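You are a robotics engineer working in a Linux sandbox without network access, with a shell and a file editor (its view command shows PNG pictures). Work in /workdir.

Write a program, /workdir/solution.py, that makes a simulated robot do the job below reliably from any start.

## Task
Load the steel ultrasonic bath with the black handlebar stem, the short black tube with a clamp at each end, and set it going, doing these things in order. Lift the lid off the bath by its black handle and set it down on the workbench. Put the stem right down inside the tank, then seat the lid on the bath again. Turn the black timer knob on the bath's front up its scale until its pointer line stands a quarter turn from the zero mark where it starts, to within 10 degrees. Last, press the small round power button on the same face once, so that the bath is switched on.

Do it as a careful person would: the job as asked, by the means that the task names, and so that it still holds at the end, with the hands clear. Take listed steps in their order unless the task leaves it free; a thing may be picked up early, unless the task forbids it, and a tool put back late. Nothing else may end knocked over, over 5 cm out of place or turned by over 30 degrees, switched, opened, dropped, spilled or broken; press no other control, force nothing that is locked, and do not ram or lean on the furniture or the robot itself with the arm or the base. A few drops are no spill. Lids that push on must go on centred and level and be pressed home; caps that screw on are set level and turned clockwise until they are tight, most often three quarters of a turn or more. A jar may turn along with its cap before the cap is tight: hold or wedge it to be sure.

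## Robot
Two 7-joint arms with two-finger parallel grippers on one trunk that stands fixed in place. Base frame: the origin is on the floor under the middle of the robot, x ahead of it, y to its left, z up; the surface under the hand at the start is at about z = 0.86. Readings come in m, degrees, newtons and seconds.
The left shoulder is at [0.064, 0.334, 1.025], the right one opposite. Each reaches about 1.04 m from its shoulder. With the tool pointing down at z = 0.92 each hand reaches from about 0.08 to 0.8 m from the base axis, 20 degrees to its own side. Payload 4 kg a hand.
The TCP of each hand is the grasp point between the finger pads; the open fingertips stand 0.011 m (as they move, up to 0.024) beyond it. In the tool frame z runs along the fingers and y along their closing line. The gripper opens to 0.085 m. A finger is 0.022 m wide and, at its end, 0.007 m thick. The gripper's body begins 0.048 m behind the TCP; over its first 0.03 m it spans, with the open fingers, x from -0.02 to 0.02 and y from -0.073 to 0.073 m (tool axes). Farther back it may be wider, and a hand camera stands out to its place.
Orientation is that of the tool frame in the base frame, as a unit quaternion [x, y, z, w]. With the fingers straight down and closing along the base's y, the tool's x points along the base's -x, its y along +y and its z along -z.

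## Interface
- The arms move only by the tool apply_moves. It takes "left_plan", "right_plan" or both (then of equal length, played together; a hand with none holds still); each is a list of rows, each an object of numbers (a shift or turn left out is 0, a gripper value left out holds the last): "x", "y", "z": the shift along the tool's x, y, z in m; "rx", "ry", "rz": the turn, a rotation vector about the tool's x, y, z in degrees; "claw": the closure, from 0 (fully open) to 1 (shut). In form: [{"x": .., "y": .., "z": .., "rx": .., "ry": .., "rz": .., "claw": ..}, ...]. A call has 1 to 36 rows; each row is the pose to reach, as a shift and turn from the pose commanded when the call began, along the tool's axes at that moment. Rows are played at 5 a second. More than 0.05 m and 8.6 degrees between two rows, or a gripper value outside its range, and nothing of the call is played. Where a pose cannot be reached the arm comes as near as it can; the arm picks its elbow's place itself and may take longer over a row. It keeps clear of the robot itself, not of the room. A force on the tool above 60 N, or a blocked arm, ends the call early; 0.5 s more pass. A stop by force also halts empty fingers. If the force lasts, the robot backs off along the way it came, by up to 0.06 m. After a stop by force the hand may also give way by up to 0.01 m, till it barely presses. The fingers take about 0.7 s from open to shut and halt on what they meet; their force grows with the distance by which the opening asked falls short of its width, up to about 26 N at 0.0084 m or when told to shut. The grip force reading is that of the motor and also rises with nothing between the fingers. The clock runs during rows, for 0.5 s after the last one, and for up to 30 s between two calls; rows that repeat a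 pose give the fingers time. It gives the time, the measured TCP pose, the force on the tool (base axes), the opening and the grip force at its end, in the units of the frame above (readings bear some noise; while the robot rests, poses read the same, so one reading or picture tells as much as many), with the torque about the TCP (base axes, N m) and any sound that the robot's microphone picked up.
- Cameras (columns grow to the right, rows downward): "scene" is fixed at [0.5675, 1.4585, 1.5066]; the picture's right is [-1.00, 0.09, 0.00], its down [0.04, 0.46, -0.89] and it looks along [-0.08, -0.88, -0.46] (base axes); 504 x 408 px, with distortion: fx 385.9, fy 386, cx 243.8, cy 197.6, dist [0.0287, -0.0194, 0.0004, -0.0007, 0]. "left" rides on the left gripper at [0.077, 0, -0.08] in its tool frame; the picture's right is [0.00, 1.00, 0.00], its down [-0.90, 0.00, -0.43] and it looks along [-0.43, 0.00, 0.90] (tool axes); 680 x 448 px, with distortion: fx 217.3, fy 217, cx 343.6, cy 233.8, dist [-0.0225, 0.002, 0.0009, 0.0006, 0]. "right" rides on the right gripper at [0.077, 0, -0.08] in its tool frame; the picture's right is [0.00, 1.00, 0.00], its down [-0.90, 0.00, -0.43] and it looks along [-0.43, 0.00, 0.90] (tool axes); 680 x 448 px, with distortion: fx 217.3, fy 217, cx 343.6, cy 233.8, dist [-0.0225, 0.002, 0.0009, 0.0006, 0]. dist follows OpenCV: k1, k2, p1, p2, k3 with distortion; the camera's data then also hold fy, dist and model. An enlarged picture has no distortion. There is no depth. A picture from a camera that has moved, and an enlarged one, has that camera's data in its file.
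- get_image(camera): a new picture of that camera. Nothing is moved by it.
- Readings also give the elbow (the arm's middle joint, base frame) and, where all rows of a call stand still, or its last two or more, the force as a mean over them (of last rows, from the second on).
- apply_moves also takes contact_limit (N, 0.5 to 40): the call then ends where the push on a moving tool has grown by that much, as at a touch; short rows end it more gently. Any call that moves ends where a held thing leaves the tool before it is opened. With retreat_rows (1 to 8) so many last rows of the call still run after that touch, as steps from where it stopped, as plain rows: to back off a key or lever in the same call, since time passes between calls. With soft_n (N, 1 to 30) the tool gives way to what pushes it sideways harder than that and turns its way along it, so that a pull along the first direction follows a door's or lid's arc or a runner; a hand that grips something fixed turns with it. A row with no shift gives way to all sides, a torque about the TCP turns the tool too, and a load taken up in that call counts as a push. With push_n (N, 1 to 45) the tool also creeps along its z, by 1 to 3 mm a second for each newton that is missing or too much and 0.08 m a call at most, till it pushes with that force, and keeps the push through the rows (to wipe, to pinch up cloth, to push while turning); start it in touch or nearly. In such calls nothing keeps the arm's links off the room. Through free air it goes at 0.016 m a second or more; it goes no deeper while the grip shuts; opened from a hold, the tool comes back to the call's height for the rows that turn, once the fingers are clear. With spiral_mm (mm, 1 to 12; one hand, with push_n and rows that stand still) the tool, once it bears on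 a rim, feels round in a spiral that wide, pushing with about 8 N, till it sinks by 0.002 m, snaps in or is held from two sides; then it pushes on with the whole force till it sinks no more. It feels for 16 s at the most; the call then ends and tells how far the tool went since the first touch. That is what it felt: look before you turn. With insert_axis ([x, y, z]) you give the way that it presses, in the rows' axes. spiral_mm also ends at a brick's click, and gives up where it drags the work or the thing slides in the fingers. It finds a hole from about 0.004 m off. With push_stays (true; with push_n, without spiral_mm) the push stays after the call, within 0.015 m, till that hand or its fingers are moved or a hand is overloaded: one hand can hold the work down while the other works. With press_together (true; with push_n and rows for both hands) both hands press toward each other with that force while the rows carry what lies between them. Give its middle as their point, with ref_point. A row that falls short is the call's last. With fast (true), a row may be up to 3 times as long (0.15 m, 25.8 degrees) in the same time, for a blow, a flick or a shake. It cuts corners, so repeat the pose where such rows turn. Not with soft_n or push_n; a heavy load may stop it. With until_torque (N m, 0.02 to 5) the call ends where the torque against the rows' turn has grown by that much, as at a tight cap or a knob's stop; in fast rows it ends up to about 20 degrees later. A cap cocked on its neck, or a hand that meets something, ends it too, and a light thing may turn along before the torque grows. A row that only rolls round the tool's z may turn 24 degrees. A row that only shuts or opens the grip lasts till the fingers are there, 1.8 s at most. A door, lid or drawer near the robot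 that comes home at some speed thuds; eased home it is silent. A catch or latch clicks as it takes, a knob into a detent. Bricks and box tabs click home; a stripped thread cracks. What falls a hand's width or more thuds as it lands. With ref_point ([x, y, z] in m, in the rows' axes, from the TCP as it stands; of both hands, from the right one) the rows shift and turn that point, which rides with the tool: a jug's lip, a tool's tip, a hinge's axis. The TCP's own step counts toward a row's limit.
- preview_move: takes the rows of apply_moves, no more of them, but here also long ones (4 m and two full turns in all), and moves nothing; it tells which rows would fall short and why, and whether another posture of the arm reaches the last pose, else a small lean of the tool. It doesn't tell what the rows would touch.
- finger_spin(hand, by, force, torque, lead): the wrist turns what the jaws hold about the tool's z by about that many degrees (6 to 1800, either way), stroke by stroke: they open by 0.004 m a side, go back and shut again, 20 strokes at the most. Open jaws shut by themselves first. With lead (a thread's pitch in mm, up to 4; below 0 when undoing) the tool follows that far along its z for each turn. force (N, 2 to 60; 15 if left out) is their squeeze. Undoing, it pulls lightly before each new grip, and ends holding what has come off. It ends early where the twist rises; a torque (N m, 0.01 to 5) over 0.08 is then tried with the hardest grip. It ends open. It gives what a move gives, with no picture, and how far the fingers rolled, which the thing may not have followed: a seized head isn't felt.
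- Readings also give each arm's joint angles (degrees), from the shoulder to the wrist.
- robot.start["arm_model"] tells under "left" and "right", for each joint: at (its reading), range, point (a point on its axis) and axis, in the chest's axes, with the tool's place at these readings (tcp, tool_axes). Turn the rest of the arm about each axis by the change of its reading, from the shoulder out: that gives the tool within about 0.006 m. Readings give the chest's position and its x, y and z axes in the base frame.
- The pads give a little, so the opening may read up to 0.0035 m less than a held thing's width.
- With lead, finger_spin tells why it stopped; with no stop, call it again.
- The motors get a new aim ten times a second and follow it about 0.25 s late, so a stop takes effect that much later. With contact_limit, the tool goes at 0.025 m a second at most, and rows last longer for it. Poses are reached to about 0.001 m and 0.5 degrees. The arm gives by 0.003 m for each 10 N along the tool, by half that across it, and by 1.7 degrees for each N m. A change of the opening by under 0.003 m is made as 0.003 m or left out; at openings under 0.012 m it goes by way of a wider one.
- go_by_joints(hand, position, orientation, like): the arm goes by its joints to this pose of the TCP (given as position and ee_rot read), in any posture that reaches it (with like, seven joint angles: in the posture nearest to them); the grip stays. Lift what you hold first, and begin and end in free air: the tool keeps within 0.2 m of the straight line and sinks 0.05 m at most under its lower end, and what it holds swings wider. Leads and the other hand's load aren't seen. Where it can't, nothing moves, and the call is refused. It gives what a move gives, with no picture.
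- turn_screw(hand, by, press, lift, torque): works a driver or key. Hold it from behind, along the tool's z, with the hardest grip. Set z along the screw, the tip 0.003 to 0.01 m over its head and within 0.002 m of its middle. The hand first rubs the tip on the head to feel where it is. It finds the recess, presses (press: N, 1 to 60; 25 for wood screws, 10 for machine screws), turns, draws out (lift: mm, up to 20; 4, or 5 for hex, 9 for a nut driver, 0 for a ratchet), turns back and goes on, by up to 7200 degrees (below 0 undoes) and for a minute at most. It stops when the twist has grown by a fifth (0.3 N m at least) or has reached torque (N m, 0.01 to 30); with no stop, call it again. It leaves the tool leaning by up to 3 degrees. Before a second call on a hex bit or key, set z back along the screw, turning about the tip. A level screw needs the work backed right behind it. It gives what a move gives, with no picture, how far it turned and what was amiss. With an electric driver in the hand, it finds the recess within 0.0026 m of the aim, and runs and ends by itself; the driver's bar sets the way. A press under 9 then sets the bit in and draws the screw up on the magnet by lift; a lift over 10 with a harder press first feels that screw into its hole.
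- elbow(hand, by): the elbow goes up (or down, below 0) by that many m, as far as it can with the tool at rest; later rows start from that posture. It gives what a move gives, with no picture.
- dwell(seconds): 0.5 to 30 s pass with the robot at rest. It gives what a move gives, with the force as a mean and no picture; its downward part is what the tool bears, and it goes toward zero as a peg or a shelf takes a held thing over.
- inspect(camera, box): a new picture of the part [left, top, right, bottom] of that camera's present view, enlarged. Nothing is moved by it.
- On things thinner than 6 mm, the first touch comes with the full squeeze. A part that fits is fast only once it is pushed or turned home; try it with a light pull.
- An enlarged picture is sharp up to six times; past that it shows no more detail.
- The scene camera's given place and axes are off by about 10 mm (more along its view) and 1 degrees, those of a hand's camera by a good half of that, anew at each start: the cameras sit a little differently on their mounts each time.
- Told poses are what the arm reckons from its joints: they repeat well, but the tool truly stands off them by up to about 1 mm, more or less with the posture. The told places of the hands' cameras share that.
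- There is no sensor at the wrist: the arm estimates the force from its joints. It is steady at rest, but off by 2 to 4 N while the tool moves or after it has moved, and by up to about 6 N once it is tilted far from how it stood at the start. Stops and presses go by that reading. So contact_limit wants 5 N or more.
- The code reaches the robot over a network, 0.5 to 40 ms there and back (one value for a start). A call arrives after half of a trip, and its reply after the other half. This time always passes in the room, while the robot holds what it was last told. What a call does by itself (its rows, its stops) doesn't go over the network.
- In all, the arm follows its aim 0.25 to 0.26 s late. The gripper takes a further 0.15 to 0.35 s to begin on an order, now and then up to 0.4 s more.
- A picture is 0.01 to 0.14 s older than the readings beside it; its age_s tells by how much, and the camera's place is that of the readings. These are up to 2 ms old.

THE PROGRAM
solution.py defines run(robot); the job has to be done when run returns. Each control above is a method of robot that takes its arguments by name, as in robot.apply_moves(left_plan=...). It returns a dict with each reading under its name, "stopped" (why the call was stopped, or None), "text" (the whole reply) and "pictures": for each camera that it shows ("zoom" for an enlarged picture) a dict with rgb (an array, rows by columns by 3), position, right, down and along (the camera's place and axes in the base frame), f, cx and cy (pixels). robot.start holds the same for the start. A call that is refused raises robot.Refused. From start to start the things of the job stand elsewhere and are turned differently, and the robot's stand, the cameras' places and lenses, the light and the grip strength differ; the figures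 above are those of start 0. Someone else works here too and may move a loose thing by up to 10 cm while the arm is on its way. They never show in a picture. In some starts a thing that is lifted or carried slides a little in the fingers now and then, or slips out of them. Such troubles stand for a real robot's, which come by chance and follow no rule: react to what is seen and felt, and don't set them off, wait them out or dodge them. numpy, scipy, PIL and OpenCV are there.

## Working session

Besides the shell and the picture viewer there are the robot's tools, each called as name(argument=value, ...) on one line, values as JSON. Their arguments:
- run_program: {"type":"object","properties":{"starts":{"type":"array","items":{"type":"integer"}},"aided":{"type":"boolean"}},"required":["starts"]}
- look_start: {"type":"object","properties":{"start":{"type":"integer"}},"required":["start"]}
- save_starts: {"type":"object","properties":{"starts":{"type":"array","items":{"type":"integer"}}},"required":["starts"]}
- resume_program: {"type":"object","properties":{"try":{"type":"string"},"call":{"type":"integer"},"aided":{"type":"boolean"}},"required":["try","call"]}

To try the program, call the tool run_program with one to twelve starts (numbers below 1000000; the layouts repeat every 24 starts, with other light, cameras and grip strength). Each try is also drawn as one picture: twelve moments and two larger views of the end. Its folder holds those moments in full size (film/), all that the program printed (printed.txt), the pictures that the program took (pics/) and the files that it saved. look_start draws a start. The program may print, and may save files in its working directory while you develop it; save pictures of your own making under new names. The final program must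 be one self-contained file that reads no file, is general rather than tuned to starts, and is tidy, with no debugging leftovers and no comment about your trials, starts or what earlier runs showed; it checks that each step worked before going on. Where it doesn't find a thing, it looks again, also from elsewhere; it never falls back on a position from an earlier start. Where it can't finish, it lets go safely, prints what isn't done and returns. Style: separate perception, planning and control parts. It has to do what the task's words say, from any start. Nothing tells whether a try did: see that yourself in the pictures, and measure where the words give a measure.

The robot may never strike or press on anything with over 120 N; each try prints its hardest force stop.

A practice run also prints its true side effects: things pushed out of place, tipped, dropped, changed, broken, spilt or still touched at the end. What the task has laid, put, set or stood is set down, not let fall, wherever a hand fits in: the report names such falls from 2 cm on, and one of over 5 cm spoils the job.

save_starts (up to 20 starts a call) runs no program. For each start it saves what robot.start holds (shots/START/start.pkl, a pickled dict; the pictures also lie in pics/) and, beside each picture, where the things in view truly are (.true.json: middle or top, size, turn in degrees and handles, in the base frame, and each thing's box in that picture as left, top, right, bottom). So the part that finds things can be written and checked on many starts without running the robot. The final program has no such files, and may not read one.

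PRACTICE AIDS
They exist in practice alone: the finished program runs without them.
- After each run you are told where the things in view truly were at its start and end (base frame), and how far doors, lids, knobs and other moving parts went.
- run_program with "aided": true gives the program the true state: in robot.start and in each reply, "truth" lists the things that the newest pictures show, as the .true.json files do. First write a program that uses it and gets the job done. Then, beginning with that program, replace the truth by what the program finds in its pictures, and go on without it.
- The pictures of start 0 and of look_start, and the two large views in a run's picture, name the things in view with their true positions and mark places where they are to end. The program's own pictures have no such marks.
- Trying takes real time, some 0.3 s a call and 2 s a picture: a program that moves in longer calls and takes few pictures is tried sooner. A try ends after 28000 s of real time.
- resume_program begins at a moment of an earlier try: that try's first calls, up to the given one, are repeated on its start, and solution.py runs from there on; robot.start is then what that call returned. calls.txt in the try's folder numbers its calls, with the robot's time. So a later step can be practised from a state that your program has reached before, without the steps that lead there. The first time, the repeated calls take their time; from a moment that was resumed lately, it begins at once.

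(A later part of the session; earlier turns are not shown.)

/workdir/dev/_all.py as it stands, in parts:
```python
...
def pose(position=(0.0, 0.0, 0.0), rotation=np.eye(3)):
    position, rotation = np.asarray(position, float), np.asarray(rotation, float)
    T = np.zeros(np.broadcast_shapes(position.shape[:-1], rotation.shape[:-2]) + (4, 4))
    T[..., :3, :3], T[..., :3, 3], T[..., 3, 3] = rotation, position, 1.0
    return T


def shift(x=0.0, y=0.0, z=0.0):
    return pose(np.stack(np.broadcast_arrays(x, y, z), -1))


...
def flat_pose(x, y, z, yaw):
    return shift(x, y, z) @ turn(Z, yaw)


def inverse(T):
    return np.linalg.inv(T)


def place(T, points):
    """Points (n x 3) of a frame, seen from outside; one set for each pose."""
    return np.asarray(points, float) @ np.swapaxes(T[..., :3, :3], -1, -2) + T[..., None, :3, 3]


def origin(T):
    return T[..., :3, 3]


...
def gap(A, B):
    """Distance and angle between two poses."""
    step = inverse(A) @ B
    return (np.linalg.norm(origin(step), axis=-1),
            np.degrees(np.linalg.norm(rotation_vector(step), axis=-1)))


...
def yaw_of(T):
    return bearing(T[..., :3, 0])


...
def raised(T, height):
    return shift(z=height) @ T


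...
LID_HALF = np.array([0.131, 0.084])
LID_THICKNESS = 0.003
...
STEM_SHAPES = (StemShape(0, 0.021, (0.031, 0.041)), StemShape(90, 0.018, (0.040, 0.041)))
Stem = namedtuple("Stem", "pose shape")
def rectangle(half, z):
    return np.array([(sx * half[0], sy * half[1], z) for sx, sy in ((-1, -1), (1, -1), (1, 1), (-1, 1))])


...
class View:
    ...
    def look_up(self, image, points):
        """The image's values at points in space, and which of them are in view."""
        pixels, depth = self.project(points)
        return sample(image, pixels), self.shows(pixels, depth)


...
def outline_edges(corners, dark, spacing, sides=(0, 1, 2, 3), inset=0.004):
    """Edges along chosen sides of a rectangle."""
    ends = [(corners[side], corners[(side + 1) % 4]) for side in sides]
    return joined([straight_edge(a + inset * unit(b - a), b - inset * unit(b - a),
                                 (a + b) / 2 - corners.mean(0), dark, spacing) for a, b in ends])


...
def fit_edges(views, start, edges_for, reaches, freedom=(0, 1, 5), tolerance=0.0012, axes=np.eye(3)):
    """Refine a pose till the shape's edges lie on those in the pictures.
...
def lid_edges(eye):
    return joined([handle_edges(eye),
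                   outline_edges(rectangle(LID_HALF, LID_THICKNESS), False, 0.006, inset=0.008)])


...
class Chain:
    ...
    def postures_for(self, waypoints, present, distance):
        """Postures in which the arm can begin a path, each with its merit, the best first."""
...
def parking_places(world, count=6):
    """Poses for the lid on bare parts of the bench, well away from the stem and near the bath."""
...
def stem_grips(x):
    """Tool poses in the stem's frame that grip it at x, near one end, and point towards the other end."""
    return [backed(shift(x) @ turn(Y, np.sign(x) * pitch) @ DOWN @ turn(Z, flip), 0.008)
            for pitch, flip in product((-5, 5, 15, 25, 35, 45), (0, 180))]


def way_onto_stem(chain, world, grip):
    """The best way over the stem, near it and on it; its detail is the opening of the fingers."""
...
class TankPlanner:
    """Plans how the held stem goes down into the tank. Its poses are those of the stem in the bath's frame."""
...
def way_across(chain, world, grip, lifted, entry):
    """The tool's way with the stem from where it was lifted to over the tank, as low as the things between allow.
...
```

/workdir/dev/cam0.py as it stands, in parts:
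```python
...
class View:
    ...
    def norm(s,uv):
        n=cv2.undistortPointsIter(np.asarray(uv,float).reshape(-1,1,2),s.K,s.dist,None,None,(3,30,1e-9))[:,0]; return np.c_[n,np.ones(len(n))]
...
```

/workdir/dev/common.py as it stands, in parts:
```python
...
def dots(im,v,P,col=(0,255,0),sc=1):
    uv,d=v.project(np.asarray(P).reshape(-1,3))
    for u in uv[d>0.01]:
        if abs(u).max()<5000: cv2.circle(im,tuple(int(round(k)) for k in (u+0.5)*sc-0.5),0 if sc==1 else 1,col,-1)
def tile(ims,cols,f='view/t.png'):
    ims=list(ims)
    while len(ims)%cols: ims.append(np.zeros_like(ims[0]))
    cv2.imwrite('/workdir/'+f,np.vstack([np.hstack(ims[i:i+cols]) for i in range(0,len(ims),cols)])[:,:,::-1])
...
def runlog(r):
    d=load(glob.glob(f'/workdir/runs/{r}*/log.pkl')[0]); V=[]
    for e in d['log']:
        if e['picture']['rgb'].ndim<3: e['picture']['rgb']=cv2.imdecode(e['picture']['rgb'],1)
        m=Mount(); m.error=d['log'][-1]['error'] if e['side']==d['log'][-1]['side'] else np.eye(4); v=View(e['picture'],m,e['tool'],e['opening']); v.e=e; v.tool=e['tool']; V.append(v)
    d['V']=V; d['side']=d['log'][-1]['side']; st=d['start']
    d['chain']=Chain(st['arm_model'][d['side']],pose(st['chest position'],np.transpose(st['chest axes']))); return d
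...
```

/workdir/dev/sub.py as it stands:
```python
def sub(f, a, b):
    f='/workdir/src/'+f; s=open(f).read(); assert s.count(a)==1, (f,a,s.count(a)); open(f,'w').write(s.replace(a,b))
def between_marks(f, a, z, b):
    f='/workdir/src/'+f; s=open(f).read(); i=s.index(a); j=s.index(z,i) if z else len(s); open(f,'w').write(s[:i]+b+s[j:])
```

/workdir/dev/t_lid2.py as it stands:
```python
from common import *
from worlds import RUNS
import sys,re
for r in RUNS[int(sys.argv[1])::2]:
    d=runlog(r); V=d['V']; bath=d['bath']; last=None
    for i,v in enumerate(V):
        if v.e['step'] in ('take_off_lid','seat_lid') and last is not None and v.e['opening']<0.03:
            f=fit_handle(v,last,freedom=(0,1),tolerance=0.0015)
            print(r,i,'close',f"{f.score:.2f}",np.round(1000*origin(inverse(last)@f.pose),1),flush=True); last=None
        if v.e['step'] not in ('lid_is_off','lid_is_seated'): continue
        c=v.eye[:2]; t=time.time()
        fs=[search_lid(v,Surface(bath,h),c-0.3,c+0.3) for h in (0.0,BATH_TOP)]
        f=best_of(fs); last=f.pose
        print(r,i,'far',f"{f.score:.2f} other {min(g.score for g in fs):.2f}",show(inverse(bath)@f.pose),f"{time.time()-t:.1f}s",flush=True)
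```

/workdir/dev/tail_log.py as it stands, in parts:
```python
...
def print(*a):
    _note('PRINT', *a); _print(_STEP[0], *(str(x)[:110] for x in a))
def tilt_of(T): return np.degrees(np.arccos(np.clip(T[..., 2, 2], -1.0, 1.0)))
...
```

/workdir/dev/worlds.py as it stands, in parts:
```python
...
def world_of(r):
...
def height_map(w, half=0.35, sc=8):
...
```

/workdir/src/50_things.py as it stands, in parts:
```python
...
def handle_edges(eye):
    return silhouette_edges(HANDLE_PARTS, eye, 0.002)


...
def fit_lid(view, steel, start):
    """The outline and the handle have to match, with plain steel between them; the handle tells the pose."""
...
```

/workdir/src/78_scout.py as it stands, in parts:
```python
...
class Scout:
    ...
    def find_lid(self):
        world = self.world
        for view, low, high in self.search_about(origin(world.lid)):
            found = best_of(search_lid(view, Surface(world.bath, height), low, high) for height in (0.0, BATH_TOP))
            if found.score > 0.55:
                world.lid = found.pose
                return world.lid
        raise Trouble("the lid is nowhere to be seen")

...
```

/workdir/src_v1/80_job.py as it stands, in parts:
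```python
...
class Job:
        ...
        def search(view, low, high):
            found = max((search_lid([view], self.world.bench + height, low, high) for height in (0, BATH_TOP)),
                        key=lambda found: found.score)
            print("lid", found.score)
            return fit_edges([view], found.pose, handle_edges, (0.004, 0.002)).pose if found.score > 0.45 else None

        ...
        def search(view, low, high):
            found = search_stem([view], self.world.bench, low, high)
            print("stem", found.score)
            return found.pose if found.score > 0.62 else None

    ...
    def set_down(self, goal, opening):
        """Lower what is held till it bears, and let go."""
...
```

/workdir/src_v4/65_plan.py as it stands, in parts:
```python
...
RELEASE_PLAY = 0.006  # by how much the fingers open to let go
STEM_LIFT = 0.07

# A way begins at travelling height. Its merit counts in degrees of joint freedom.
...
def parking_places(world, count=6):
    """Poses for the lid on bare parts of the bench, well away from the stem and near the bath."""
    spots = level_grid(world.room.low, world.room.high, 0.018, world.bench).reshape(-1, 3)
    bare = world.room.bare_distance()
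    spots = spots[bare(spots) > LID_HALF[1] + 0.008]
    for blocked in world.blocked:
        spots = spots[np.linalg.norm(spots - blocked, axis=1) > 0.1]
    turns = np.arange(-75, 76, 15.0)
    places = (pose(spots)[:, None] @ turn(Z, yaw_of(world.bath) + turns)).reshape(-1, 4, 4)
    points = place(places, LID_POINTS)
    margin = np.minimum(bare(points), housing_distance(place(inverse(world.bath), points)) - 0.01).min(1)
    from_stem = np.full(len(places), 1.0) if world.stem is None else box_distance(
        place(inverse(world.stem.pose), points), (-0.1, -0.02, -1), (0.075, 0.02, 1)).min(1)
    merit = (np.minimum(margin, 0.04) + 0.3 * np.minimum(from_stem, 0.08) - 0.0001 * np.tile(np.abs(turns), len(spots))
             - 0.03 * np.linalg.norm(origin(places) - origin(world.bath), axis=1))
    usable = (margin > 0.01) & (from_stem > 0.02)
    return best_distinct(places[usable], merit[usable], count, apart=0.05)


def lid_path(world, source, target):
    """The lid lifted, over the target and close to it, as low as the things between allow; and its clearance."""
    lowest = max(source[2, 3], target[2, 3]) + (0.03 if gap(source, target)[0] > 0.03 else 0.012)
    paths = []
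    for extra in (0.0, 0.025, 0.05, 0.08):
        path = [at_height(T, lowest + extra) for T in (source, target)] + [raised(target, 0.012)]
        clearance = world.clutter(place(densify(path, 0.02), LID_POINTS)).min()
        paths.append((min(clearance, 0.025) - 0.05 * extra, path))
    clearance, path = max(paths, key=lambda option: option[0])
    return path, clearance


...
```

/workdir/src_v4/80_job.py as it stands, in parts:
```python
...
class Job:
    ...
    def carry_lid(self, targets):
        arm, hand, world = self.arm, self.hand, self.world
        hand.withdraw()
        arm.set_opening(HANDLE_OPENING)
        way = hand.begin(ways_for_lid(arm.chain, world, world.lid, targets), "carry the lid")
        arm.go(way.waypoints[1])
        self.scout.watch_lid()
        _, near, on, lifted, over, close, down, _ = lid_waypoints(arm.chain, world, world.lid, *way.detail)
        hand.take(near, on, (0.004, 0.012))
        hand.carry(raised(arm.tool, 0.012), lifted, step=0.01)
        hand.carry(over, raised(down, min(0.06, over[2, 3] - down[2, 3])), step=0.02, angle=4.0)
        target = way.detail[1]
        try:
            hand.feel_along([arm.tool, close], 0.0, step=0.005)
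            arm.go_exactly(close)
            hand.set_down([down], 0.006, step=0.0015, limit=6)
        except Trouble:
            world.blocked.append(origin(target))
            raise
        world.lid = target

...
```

View /workdir/view/t.png

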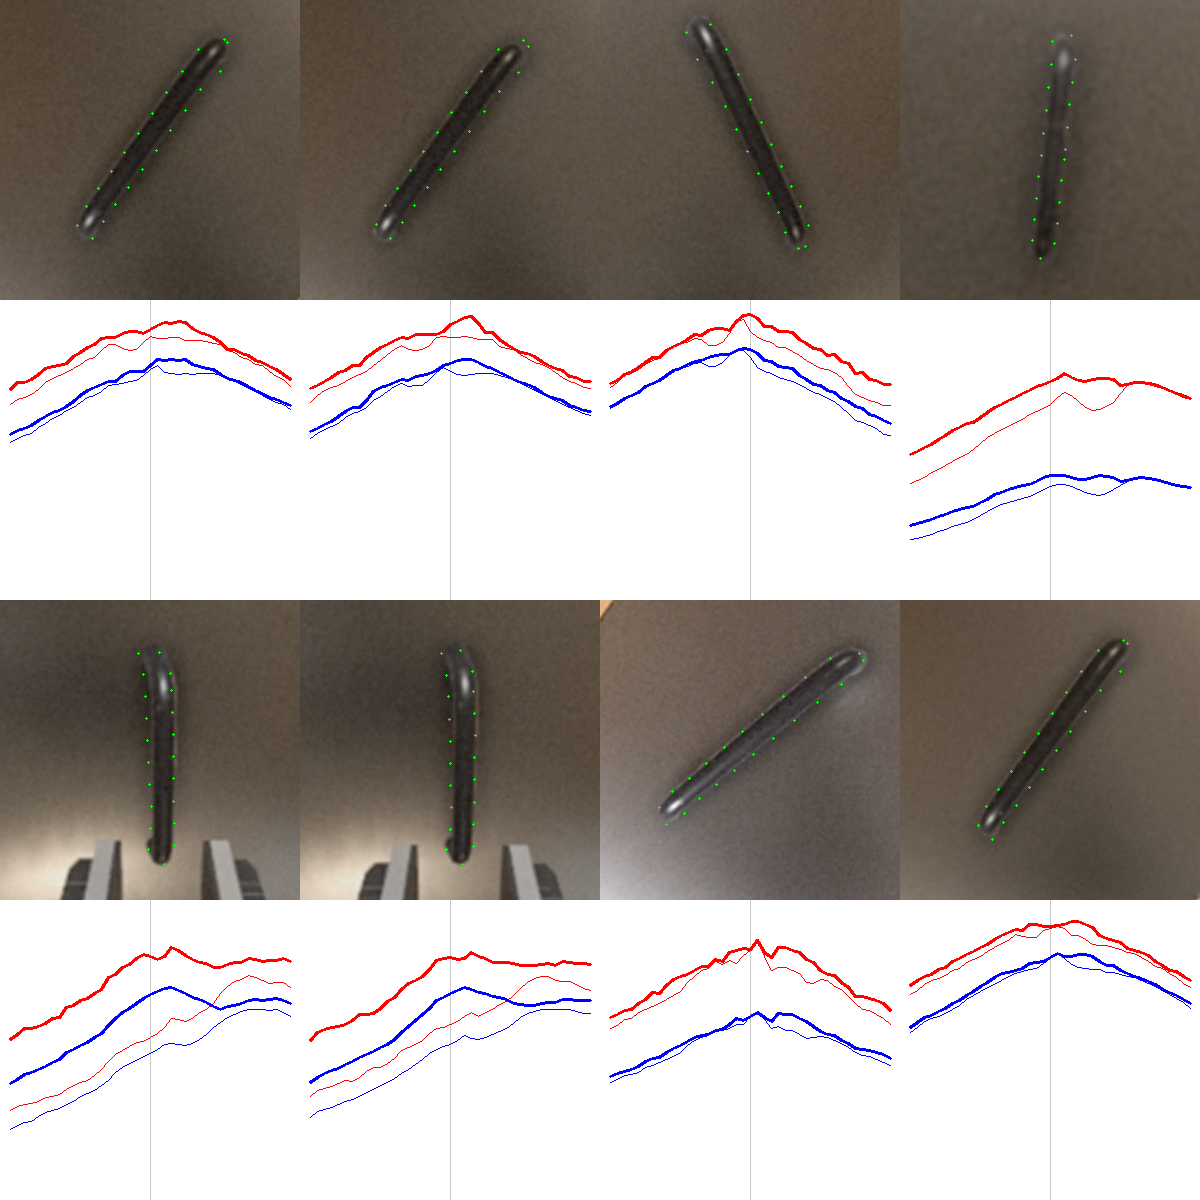

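```bash
cd /workdir/dev && python - <<'E'
from sub import *
between_marks('50_things.py','def fit_handle(','def fit_lid(','''def align_handle(view, start):
    """The lid shifted lengthwise till its handle covers what stands out from the plate, be it dark or gleaming."""
    edges = handle_edges(place(inverse(start), [view.eye])[0])
    poses = start @ shift(np.linspace(-0.02, 0.02, 81))
    lines = [place(poses, edges.points - 0.002 * edges.outward + y * Y) for y in (-0.011, 0.0, 0.011)]
    (left, middle, right), seen = view.look_up(view.grey, np.array(lines))
    standing_out = np.minimum(np.abs(middle - (left + right) / 2) / 0.2, 1)
    return poses[np.argmax(ndimage.gaussian_filter1d(((standing_out - 0.4) * seen.all(0)).sum(-1), 2))]


def fit_handle(view, start, **options):
    roughly = fit_edges([view], start, handle_edges, (0.008, 0.004), **options).pose
    return fit_edges([view], align_handle(view, roughly), handle_edges, (0.003, 0.002), **options)


''')
E
(python t_lid2.py 0 > /tmp/l0.txt &  python t_lid2.py 1 > /tmp/l1.txt; wait); cat /tmp/l0.txt /tmp/l1.txt > /tmp/l.txt; grep far /tmp/l.txt | sort -k4 -n | head -8;echo; grep far /tmp/l.txt | sort -k6 -n -r | head -3; echo; grep close /tmp/l.txt | sort -k4 -n | head -8; grep 032_start67 /tmp/l.txt; python - <<'E'
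import re,numpy as np
C=[];F=[]
for l in open('/tmp/l.txt'):
    v=[float(x) for x in re.search(r'\[(.*)\]',l).group(1).split()]
    if 'close' in l: C.append((abs(v[0]),abs(v[1]),l))
    elif v[2]>100: F.append((abs(v[0]),abs(v[1]),l))
for A in (C,F):
    print(np.percentile([a[:2] for a in A],[50,90,100],axis=0).T); print(''.join(a[2] for a in sorted(A)[-6:]))
E
```

```text
032_start67 11 far 0.50 other 0.19 [  2.   -1.9 180. ] yaw -0.23 tilt 0.00 1.6s
032_start67 52 far 0.51 other 0.19 [  0.5  -1.2 180. ] yaw -0.42 tilt 0.00 1.6s
032_start67 39 far 0.52 other 0.12 [-13.   -0.8 180. ] yaw 0.06 tilt 0.00 1.5s
019_start3 13 far 0.58 other 0.00 [ -45.7 -217.3    0. ] yaw 0.26 tilt 0.00 0.8s
032_start67 12 far 0.59 other 0.21 [  0.3  -1.6 180. ] yaw -0.14 tilt 0.00 1.5s
019_start9 43 far 0.62 other 0.08 [ -1.1  -0.6 180. ] yaw 0.90 tilt 0.00 1.3s
032_start67 53 far 0.63 other 0.20 [ -2.   -0.5 180. ] yaw -0.26 tilt 0.00 1.6s
019_start9 10 far 0.64 other 0.06 [1.0e-01 7.0e-01 1.8e+02] yaw -0.22 tilt 0.00 1.3s

027_start13 19 far 0.81 other 0.43 [  1.3  22.8 180. ] yaw 3.06 tilt 0.00 1.8s
020_start8 22 far 0.87 other 0.36 [  -9.3 -278.3    0. ] yaw -14.73 tilt 0.00 1.8s
027_start13 13 far 0.91 other 0.32 [ -1.    5.3 180. ] yaw 0.99 tilt 0.00 1.7s

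019_start25 21 close 0.00 [20.  0.  0.]
032_start67 34 close 0.79 [ 7.9 -0.3  0. ]
032_start67 29 close 0.80 [ 1.9 -0.1  0. ]
032_start67 37 close 0.80 [ 1.1 -0.4  0. ]
032_start67 23 close 0.81 [-0.7 -0.2  0. ]
020_start11 11 close 0.93 [-0.6  0.4  0. ]
020_start11 21 close 0.93 [0.5 1.3 0. ]
032_start67 50 close 0.93 [ 7.7 -1.   0. ]
032_start67 11 far 0.50 other 0.19 [  2.   -1.9 180. ] yaw -0.23 tilt 0.00 1.6s
032_start67 12 far 0.59 other 0.21 [  0.3  -1.6 180. ] yaw -0.14 tilt 0.00 1.5s
032_start67 13 close 1.00 [ 1.8 -0.6  0. ]
032_start67 15 far 0.84 other 0.00 [-300.8 -193.9    0. ] yaw 0.52 tilt 0.00 0.9s
032_start67 22 far 0.84 other 0.00 [-290.3 -193.4    0. ] yaw 0.03 tilt 0.00 0.9s
032_start67 23 close 0.81 [-0.7 -0.2  0. ]
032_start67 28 far 0.91 other 0.00 [-300.1 -193.2    0. ] yaw 1.10 tilt 0.00 0.7s
032_start67 29 close 0.80 [ 1.9 -0.1  0. ]
032_start67 33 far 0.88 other 0.00 [-303.  -191.2    0. ] yaw 1.13 tilt 0.00 0.6s
032_start67 34 close 0.79 [ 7.9 -0.3  0. ]
032_start67 36 far 0.81 other 0.00 [-301.9 -190.3    0. ] yaw 1.96 tilt 0.00 0.4s
032_start67 37 close 0.80 [ 1.1 -0.4  0. ]
032_start67 39 far 0.52 other 0.12 [-13.   -0.8 180. ] yaw 0.06 tilt 0.00 1.5s
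032_start67 40 far 0.64 other 0.18 [-11.9  -0.3 180. ] yaw -0.07 tilt 0.00 1.7s
032_start67 50 close 0.93 [ 7.7 -1.   0. ]
032_start67 52 far 0.51 other 0.19 [  0.5  -1.2 180. ] yaw -0.42 tilt 0.00 1.6s
032_start67 53 far 0.63 other 0.20 [ -2.   -0.5 180. ] yaw -0.26 tilt 0.00 1.6s
[[ 0.85  1.79 20.  ]
 [ 0.5   1.    1.8 ]]
032_start67 29 close 0.80 [ 1.9 -0.1  0. ]
020_start2 11 close 0.99 [2. 0. 0.]
027_start30 11 close 1.00 [2.  0.2 0. ]
032_start67 50 close 0.93 [ 7.7 -1.   0. ]
032_start67 34 close 0.79 [ 7.9 -0.3  0. ]
019_start25 21 close 0.00 [20.  0.  0.]

[[ 0.7  2.  13. ]
 [ 0.7  2.8 22.8]]
032_start67 11 far 0.50 other 0.19 [  2.   -1.9 180. ] yaw -0.23 tilt 0.00 1.6s
019_start3 27 far 0.69 other 0.16 [  2.1  -0.3 180. ] yaw -0.98 tilt 0.00 1.7s
032_start38 14 far 0.83 other 0.24 [  2.6  -1.2 180. ] yaw 0.16 tilt 0.00 1.7s
032_start38 17 far 0.84 other 0.25 [  3.2  -0.3 180. ] yaw -0.04 tilt 0.00 1.8s
032_start67 40 far 0.64 other 0.18 [-11.9  -0.3 180. ] yaw -0.07 tilt 0.00 1.7s
032_start67 39 far 0.52 other 0.12 [-13.   -0.8 180. ] yaw 0.06 tilt 0.00 1.5s
```

```bash
cd /workdir/dev && cat > t_x.py <<'E'
from common import *
cases=[('032_start67',22,(484.4,12,859.9,-91.4)),('032_start67',34,(486.4,13,859.9,-90.8)),('032_start67',50,(667.2,-283.6,1039.9,-92.1)),('032_start67',39,(667.2,-283.6,1039.9,-92.1))]
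D={}; A=[];B=[]
for k,(r,i,T) in enumerate(cases):
    if r not in D: D[r]=runlog(r)
    d=D[r]; v=d['V'][i]
    P=flat_pose(T[0]/1000,T[1]/1000,T[2]/1000,T[3])
    P=fit_edges([v],P,handle_edges,(0.004,0.002)).pose
    im=v.rgb.copy(); im[~v.clear]//=2; dots(im,v,place(P,lid_edges(place(inverse(P),[v.eye])[0]).points[::2])); A.append(cv2.resize(im,(510,336)))
    xs=np.arange(-0.02,0.0201,0.0005); edges=handle_edges(place(inverse(P),[v.eye])[0]); poses=P@shift(xs)
    im=np.full((336,510,3),255,np.uint8); cv2.line(im,(255,0),(255,336),(200,200,200))
    lines = [place(poses, edges.points - 0.002 * edges.outward + y * Y) for y in (-0.011, 0.0, 0.011)]
    (left, middle, right), seen = v.look_up(v.grey, np.array(lines))
    so = np.minimum(np.abs(middle - (left + right) / 2) / 0.2, 1); S=((so - 0.4) * seen.all(0)).mean(-1)
    (left, middle, right), seen = v.look_up(v.colour, np.array(lines)); dd=middle - (left + right) / 2
    so = np.minimum((np.abs(dd.mean(-1))+2*np.abs(dd[...,0]-dd[...,2])) / 0.3, 1); S3=((so - 0.5) * seen.all(0)).mean(-1)
    e=outline_edges(rectangle(LID_HALF, LID_THICKNESS), False, 0.006, sides=(1,3), inset=0.008)
    (a,b),seen=v.look_up(v.colour,np.array([place(poses,e.points+k*e.outward) for k in (-0.002,0.002)]))
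    S2=(np.minimum(np.linalg.norm(a-b,axis=-1)/1.0,1)*seen.all(0)).mean(-1)
    for s,col in ((S,(255,0,0)),(S2,(0,0,255)),(S3,(0,160,0))):
        cv2.polylines(im,[np.c_[255+xs*12000,330-330*np.array(s)].astype(np.int32)],False,col,1)
    B.append(im)
tile(A[:2]+B[:2]+A[2:]+B[2:],2)
E
python t_x.py 2>&1 | tail -3
```

```text
(no output)
```

View /workdir/view/t.png

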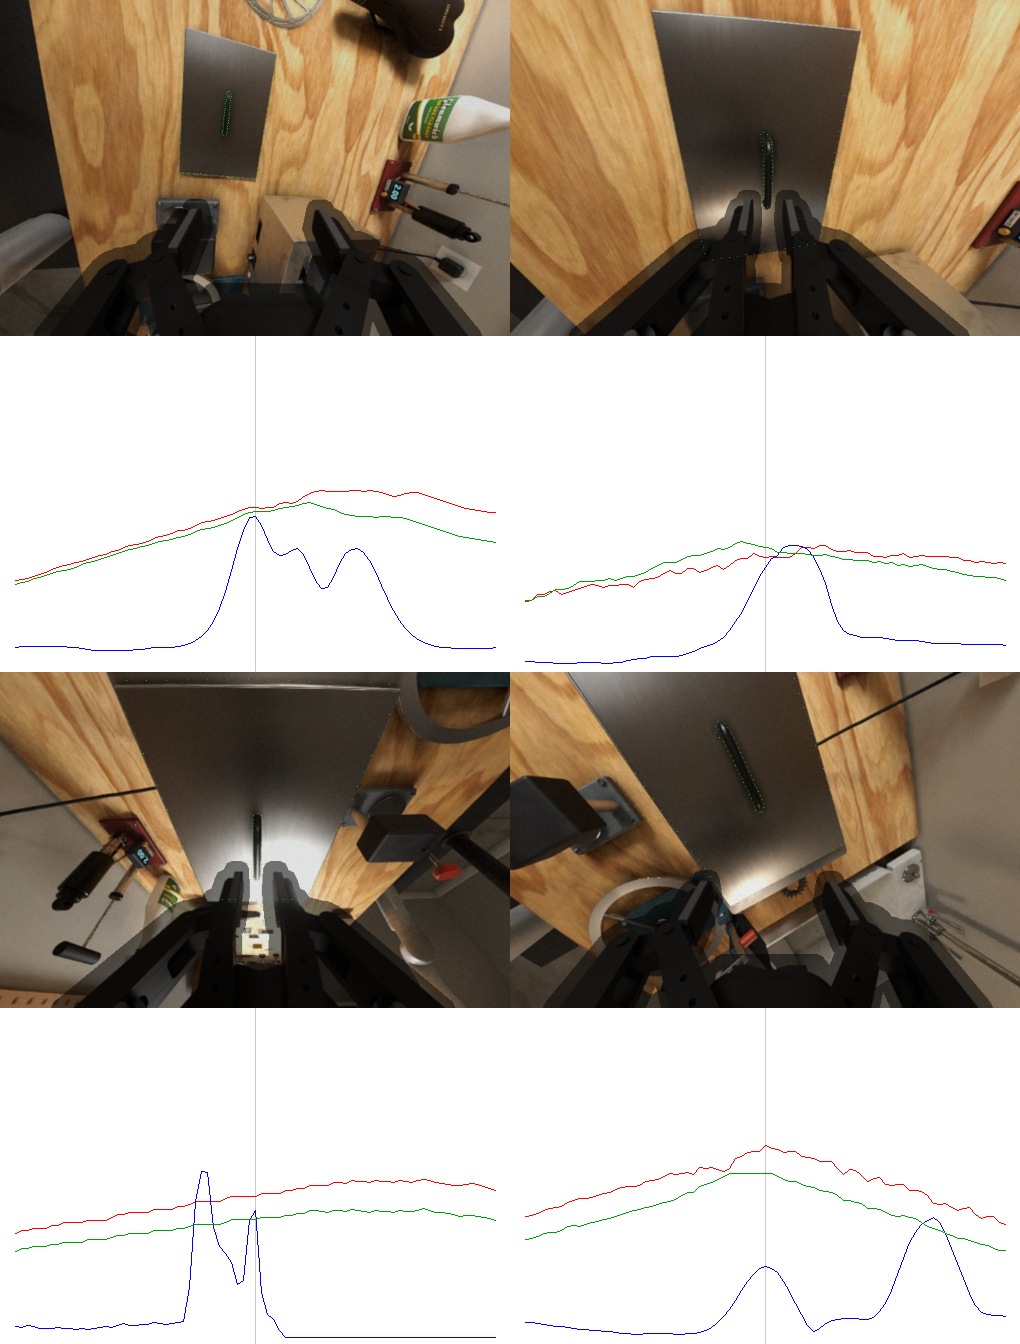

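```bash
cd /workdir/dev && python - <<'E'
from sub import *
between_marks('50_things.py','def align_handle(','def fit_lid(','''def align_lid(view, start):
    """The lid shifted lengthwise to where the picture changes most across its edges, to the dark or to a gleam."""
    edges = lid_edges(place(inverse(start), [view.eye])[0])
    poses = start @ shift(np.linspace(-0.02, 0.02, 41))
    sides = [place(poses, edges.points + offset * edges.outward) for offset in (-0.002, 0.0025)]
    (inner, outer), seen = view.look_up(view.colour, np.array(sides))
    contrast = np.minimum(np.linalg.norm(outer - inner, axis=-1) / 0.6, 1)
    return poses[np.argmax(np.where(seen.all(0), contrast, 0.6).sum(-1))]


def fit_handle(view, start, **options):
    roughly = fit_edges([view], start, handle_edges, (0.008, 0.004), **options).pose
    return fit_edges([view], align_lid(view, roughly), handle_edges, (0.003, 0.002), **options)


''')
E
cat > t_lid3.sh <<'EE'
(python t_lid2.py 0 > /tmp/l0.txt &  python t_lid2.py 1 > /tmp/l1.txt; wait); cat /tmp/l0.txt /tmp/l1.txt > /tmp/l.txt; grep far /tmp/l.txt | sort -k4 -n | head -5;echo; grep far /tmp/l.txt | sort -k6 -n -r | head -2; echo; grep 032_start67 /tmp/l.txt; python - <<'E'
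import re,numpy as np
C=[];F=[]
for l in open('/tmp/l.txt'):
    v=[float(x) for x in re.search(r'\[(.*)\]',l).group(1).split()]
    if 'close' in l: C.append((abs(v[0]),abs(v[1]),l))
    elif v[2]>100: F.append((abs(v[0]),abs(v[1]),l))
for A in (C,F):
    print(np.percentile([a[:2] for a in A],[50,90,100],axis=0).T); print(''.join(a[2] for a in sorted(A)[-6:]))
E
EE
bash t_lid3.sh
```

```text
032_start67 39 far 0.52 other 0.10 [-13.   -0.8 180. ] yaw 0.06 tilt 0.00 1.6s
032_start67 11 far 0.53 other 0.22 [  0.7  -1.9 180. ] yaw 0.17 tilt 0.00 1.6s
019_start3 13 far 0.56 other 0.00 [ -46.2 -217.3    0. ] yaw 0.27 tilt 0.00 0.9s
032_start67 52 far 0.56 other 0.22 [ -2.8  -1.2 180. ] yaw 0.31 tilt 0.00 1.5s
032_start67 12 far 0.59 other 0.22 [  0.3  -1.6 180. ] yaw -0.14 tilt 0.00 1.5s

027_start13 19 far 0.81 other 0.40 [  0.3  22.7 180. ] yaw 3.37 tilt 0.00 1.7s
020_start8 22 far 0.87 other 0.37 [  -9.3 -278.3    0. ] yaw -14.73 tilt 0.00 1.6s

032_start67 11 far 0.53 other 0.22 [  0.7  -1.9 180. ] yaw 0.17 tilt 0.00 1.6s
032_start67 12 far 0.59 other 0.22 [  0.3  -1.6 180. ] yaw -0.14 tilt 0.00 1.5s
032_start67 13 close 1.00 [ 1.7 -0.6  0. ]
032_start67 15 far 0.84 other 0.00 [-300.6 -193.9    0. ] yaw 0.48 tilt 0.00 0.7s
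032_start67 22 far 0.81 other 0.00 [-302.  -193.3    0. ] yaw 0.33 tilt 0.00 0.6s
032_start67 23 close 0.75 [ 0.8 -0.7  0. ]
032_start67 28 far 0.90 other 0.00 [-301.3 -193.3    0. ] yaw 0.97 tilt 0.00 0.6s
032_start67 29 close 0.86 [ 0.8 -0.4  0. ]
032_start67 33 far 0.86 other 0.00 [-303.5 -191.2    0. ] yaw 1.43 tilt 0.00 0.6s
032_start67 34 close 0.81 [ 0.3 -0.6  0. ]
032_start67 36 far 0.83 other 0.00 [-303.  -190.4    0. ] yaw 1.56 tilt 0.00 0.4s
032_start67 37 close 0.80 [ 1.  -0.4  0. ]
032_start67 39 far 0.52 other 0.10 [-13.   -0.8 180. ] yaw 0.06 tilt 0.00 1.6s
032_start67 40 far 0.64 other 0.19 [-11.9  -0.2 180. ] yaw -0.02 tilt 0.00 1.4s
032_start67 50 close 1.00 [ 0.8 -1.1  0. ]
032_start67 52 far 0.56 other 0.22 [ -2.8  -1.2 180. ] yaw 0.31 tilt 0.00 1.5s
032_start67 53 far 0.63 other 0.33 [ -1.9  -0.5 180. ] yaw -0.23 tilt 0.00 1.5s
[[ 0.8  1.4 17. ]
 [ 0.5  1.1  1.8]]
019_start3 11 close 0.96 [1.6 0.  0. ]
027_start30 11 close 0.99 [1.7 0.2 0. ]
032_start67 13 close 1.00 [ 1.7 -0.6  0. ]
019_start9 41 close 1.00 [ 1.7 -1.4  0. ]
020_start2 11 close 0.99 [1.9 0.  0. ]
019_start25 21 close 0.00 [-17.   0.   0.]

[[ 0.7  1.7 13. ]
 [ 0.7  2.8 22.7]]
032_start67 53 far 0.63 other 0.33 [ -1.9  -0.5 180. ] yaw -0.23 tilt 0.00 1.5s
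032_start38 14 far 0.83 other 0.30 [  2.6  -1.2 180. ] yaw 0.16 tilt 0.00 1.6s
032_start67 52 far 0.56 other 0.22 [ -2.8  -1.2 180. ] yaw 0.31 tilt 0.00 1.5s
032_start38 17 far 0.84 other 0.30 [  3.   -0.3 180. ] yaw -0.00 tilt 0.00 1.7s
032_start67 40 far 0.64 other 0.19 [-11.9  -0.2 180. ] yaw -0.02 tilt 0.00 1.4s
032_start67 39 far 0.52 other 0.10 [-13.   -0.8 180. ] yaw 0.06 tilt 0.00 1.6s
```

```bash
cd /workdir/dev && python - <<'E'
from sub import *
sub('78_scout.py','''            if found.score > 0.55:
                world.lid = found.pose''','''            if found.score > 0.48:
                world.lid = found.pose''')
sub('65_plan.py','''    for blocked in world.blocked:
        spots = spots[np.linalg.norm(spots - blocked, axis=1) > 0.1]
''','')
sub('65_plan.py','''    usable = (margin > 0.01)''','''    for blocked in world.blocked:
        merit -= 0.05 * (np.linalg.norm(origin(places) - blocked, axis=1) < 0.1)
    usable = (margin > 0.01)''')
sub('65_plan.py','''    lowest = max(source[2, 3], target[2, 3]) + (0.03 if gap(source, target)[0] > 0.03 else 0.012)''','''    close = raised(target, LID_SLIDE + 0.003)
    lowest = max(source[2, 3], target[2, 3]) + (0.03 if gap(source, target)[0] > 0.03 else 0.02)''')
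sub('65_plan.py','''+ [raised(target, 0.012)]''','''+ [close]''')
sub('65_plan.py','''STEM_LIFT = 0.07
''','''LID_SLIDE = 0.014  # how far the lid can slide down between the pads and still be held
STEM_LIFT = 0.07
''')
sub('80_job.py','hand.set_down([down], 0.006, step=0.0015, limit=6)','hand.set_down([down], LID_SLIDE, step=0.0015, limit=6)')
E
cat t_mc.py; cat t_stem.py
```

```text
from worlds import *
np.set_printoptions(precision=0, suppress=True, linewidth=200)
seed=int(sys.argv[1]); rng=np.random.default_rng(seed)
for k in range(int(sys.argv[2])):
    r=RUNS[rng.integers(len(RUNS))]; w,ch,c=world_of(r); w.lid=c['lid'] if c['lid'][2,3]<0.9 else None
    if w.lid is None:
        w.lid=w.seat; P=parking_places(w); w.lid=P[0]
    bare=w.room.bare_distance(); home=w.stem.pose
    for _ in range(200):
        shape=STEM_SHAPES[int(rng.random()<0.2)]; a=rng.uniform(0,2*np.pi); d=rng.uniform(0.02,0.12)
        T=flat_pose(home[0,3]+d*np.cos(a),home[1,3]+d*np.sin(a),w.bench+shape.height,rng.uniform(-180,180)); pts=place(T,shape.points)
        if w.clutter(pts).min()>0.012 and lid_distance(place(inverse(w.lid),pts)).min()>0.0 and pts[:,0].min()>0.22: break
    else: continue
    w.stem=Stem(T,shape); t=time.time()
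    S=ways_for_stem(ch,w,c['joints']); sc=choose(ch,w,c['joints'],S)
    print(r,1000*T[:2,3],round(yaw_of(T)),STEM_SHAPES.index(shape),f'clutter {1000*w.clutter(pts).min():.0f} | stem',len(S),len(sc), f"merit {sc[0][0].merit:.0f} low {1000*sc[0][0].detail[3][-1][2,3]:.0f}" if sc else 'NONE', f'{time.time()-t:.0f}s',flush=True)
from worlds import *
np.set_printoptions(precision=1, suppress=True, linewidth=200)
for r in (sys.argv[1:] or RUNS):
    w,ch,c=world_of(r); t=time.time()
    P=parking_places(w); L=ways_for_lid(ch,w,w.lid,P); lc=choose(ch,w,c['joints'],L); t1=time.time()
    if lc: w.lid=lc[0][0].detail[1]
    if w.stem is None: print(r,'no stem'); continue
    S=ways_for_stem(ch,w,c['joints']); sc=choose(ch,w,c['joints'],S)
    print(r,'park',len(P),len(L),len(lc),'| stem',len(S),len(sc), sc and f"merit {sc[0][0].merit:.0f} low {1000*sc[0][0].detail[3][-1][2,3]:.0f}", f'{t1-t:.1f}s {time.time()-t1:.1f}s',flush=True)
```

```bash
cd /workdir/dev && cat > t_x.py <<'E'
from worlds import *
np.set_printoptions(precision=0, suppress=True, linewidth=200)
ims=[]
for r,x,y,yaw,s in (('027_start16',367,-137,-100,0),('027_start16',419,-144,-48,1),('019_start3',372,-147,-171,0)):
    w,ch,c=world_of(r); w.lid=w.seat; w.lid=parking_places(w)[0]; shape=STEM_SHAPES[s]
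    w.stem=Stem(flat_pose(x/1000,y/1000,w.bench+shape.height,yaw),shape)
    print(r)
    for gx in (-0.038,0.048):
        for g in stem_grips(gx):
            onto=way_onto_stem(ch,w,g); 
            msg='no onto' if onto is None else ('no posture' if not ch.postures_for(onto.waypoints[1:],c['joints'],w.distance) else '')
            if not msg:
                lifted=raised(w.stem.pose@g,STEM_LIFT)
                for de in map(TankPlanner(ch,w,g).descent,(0,180)):
                    msg+=' no descent' if de is None else f" across {1000*way_across(ch,w,g,lifted,(w.bath@de@g)[0]).detail:.0f}"
            print(f"  {gx} tilt {tilt_of(g):.0f} yaw {yaw_of(g):.0f}:{msg};",end='')
        print()
    im,px=height_map(w,sc=5); cv2.polylines(im,[px(place(w.lid,rectangle(LID_HALF,0)))],True,(0,128,0),1); ims.append(im[:450,:600])
tile(ims,3)
E
python t_x.py
```

```text
027_start16
  -0.038 tilt 175 yaw 180:no onto;  -0.038 tilt 175 yaw 0:no onto;  -0.038 tilt 175 yaw 180: across -16 no descent;  -0.038 tilt 175 yaw 0:no onto;  -0.038 tilt 165 yaw 180: across -11 across -18;  -0.038 tilt 165 yaw 0:no onto;  -0.038 tilt 155 yaw 180: across -12 across -18;  -0.038 tilt 155 yaw 0: across -12 across -18;  -0.038 tilt 145 yaw 180: across -15 across -15;  -0.038 tilt 145 yaw 0: across -15 across -15;  -0.038 tilt 135 yaw 180: across -15 across -15;  -0.038 tilt 135 yaw 0: across -15 across -15;
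  0.048 tilt 175 yaw 180:no onto;  0.048 tilt 175 yaw 0:no onto;  0.048 tilt 175 yaw 180:no onto;  0.048 tilt 175 yaw 0:no onto;  0.048 tilt 165 yaw 180:no onto;  0.048 tilt 165 yaw 0:no onto;  0.048 tilt 155 yaw 180:no onto;  0.048 tilt 155 yaw 0:no onto;  0.048 tilt 145 yaw 180:no onto;  0.048 tilt 145 yaw 0:no onto;  0.048 tilt 135 yaw 180:no onto;  0.048 tilt 135 yaw 0:no onto;
027_start16
  -0.038 tilt 175 yaw 180:no onto;  -0.038 tilt 175 yaw 0:no onto;  -0.038 tilt 175 yaw 180:no onto;  -0.038 tilt 175 yaw 0:no onto;  -0.038 tilt 165 yaw 180: across -15 across -14;  -0.038 tilt 165 yaw 0:no onto;  -0.038 tilt 155 yaw 180: across -10 across -14;  -0.038 tilt 155 yaw 0:no onto;  -0.038 tilt 145 yaw 180: across -16 across -15;  -0.038 tilt 145 yaw 0: across -16 across -15;  -0.038 tilt 135 yaw 180: across -15 across -9;  -0.038 tilt 135 yaw 0: across -15 across -15;
  0.048 tilt 175 yaw 180:no onto;  0.048 tilt 175 yaw 0:no onto;  0.048 tilt 175 yaw 180:no onto;  0.048 tilt 175 yaw 0:no onto;  0.048 tilt 165 yaw 180:no onto;  0.048 tilt 165 yaw 0:no onto;  0.048 tilt 155 yaw 180:no onto;  0.048 tilt 155 yaw 0:no onto;  0.048 tilt 145 yaw 180:no onto;  0.048 tilt 145 yaw 0:no onto;  0.048 tilt 135 yaw 180:no onto;  0.048 tilt 135 yaw 0:no onto;
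019_start3
  -0.038 tilt 175 yaw 180:no onto;  -0.038 tilt 175 yaw 0:no onto;  -0.038 tilt 175 yaw 180:no onto;  -0.038 tilt 175 yaw 0:no onto;  -0.038 tilt 165 yaw 180:no onto;  -0.038 tilt 165 yaw 0:no onto;  -0.038 tilt 155 yaw 180:no onto;  -0.038 tilt 155 yaw 0:no onto;  -0.038 tilt 145 yaw 180:no onto;  -0.038 tilt 145 yaw 0:no onto;  -0.038 tilt 135 yaw 180:no onto;  -0.038 tilt 135 yaw 0:no onto;
  0.048 tilt 175 yaw 180:no onto;  0.048 tilt 175 yaw 0:no onto;  0.048 tilt 175 yaw 180:no onto;  0.048 tilt 175 yaw 0:no onto;  0.048 tilt 165 yaw 180:no onto;  0.048 tilt 165 yaw 0:no onto;  0.048 tilt 155 yaw 180: across -19 across -18;  0.048 tilt 155 yaw 0: across -19 across -18;  0.048 tilt 145 yaw 180:no posture;  0.048 tilt 145 yaw 0:no posture;  0.048 tilt 135 yaw 180:no posture;  0.048 tilt 135 yaw 0:no posture;
```

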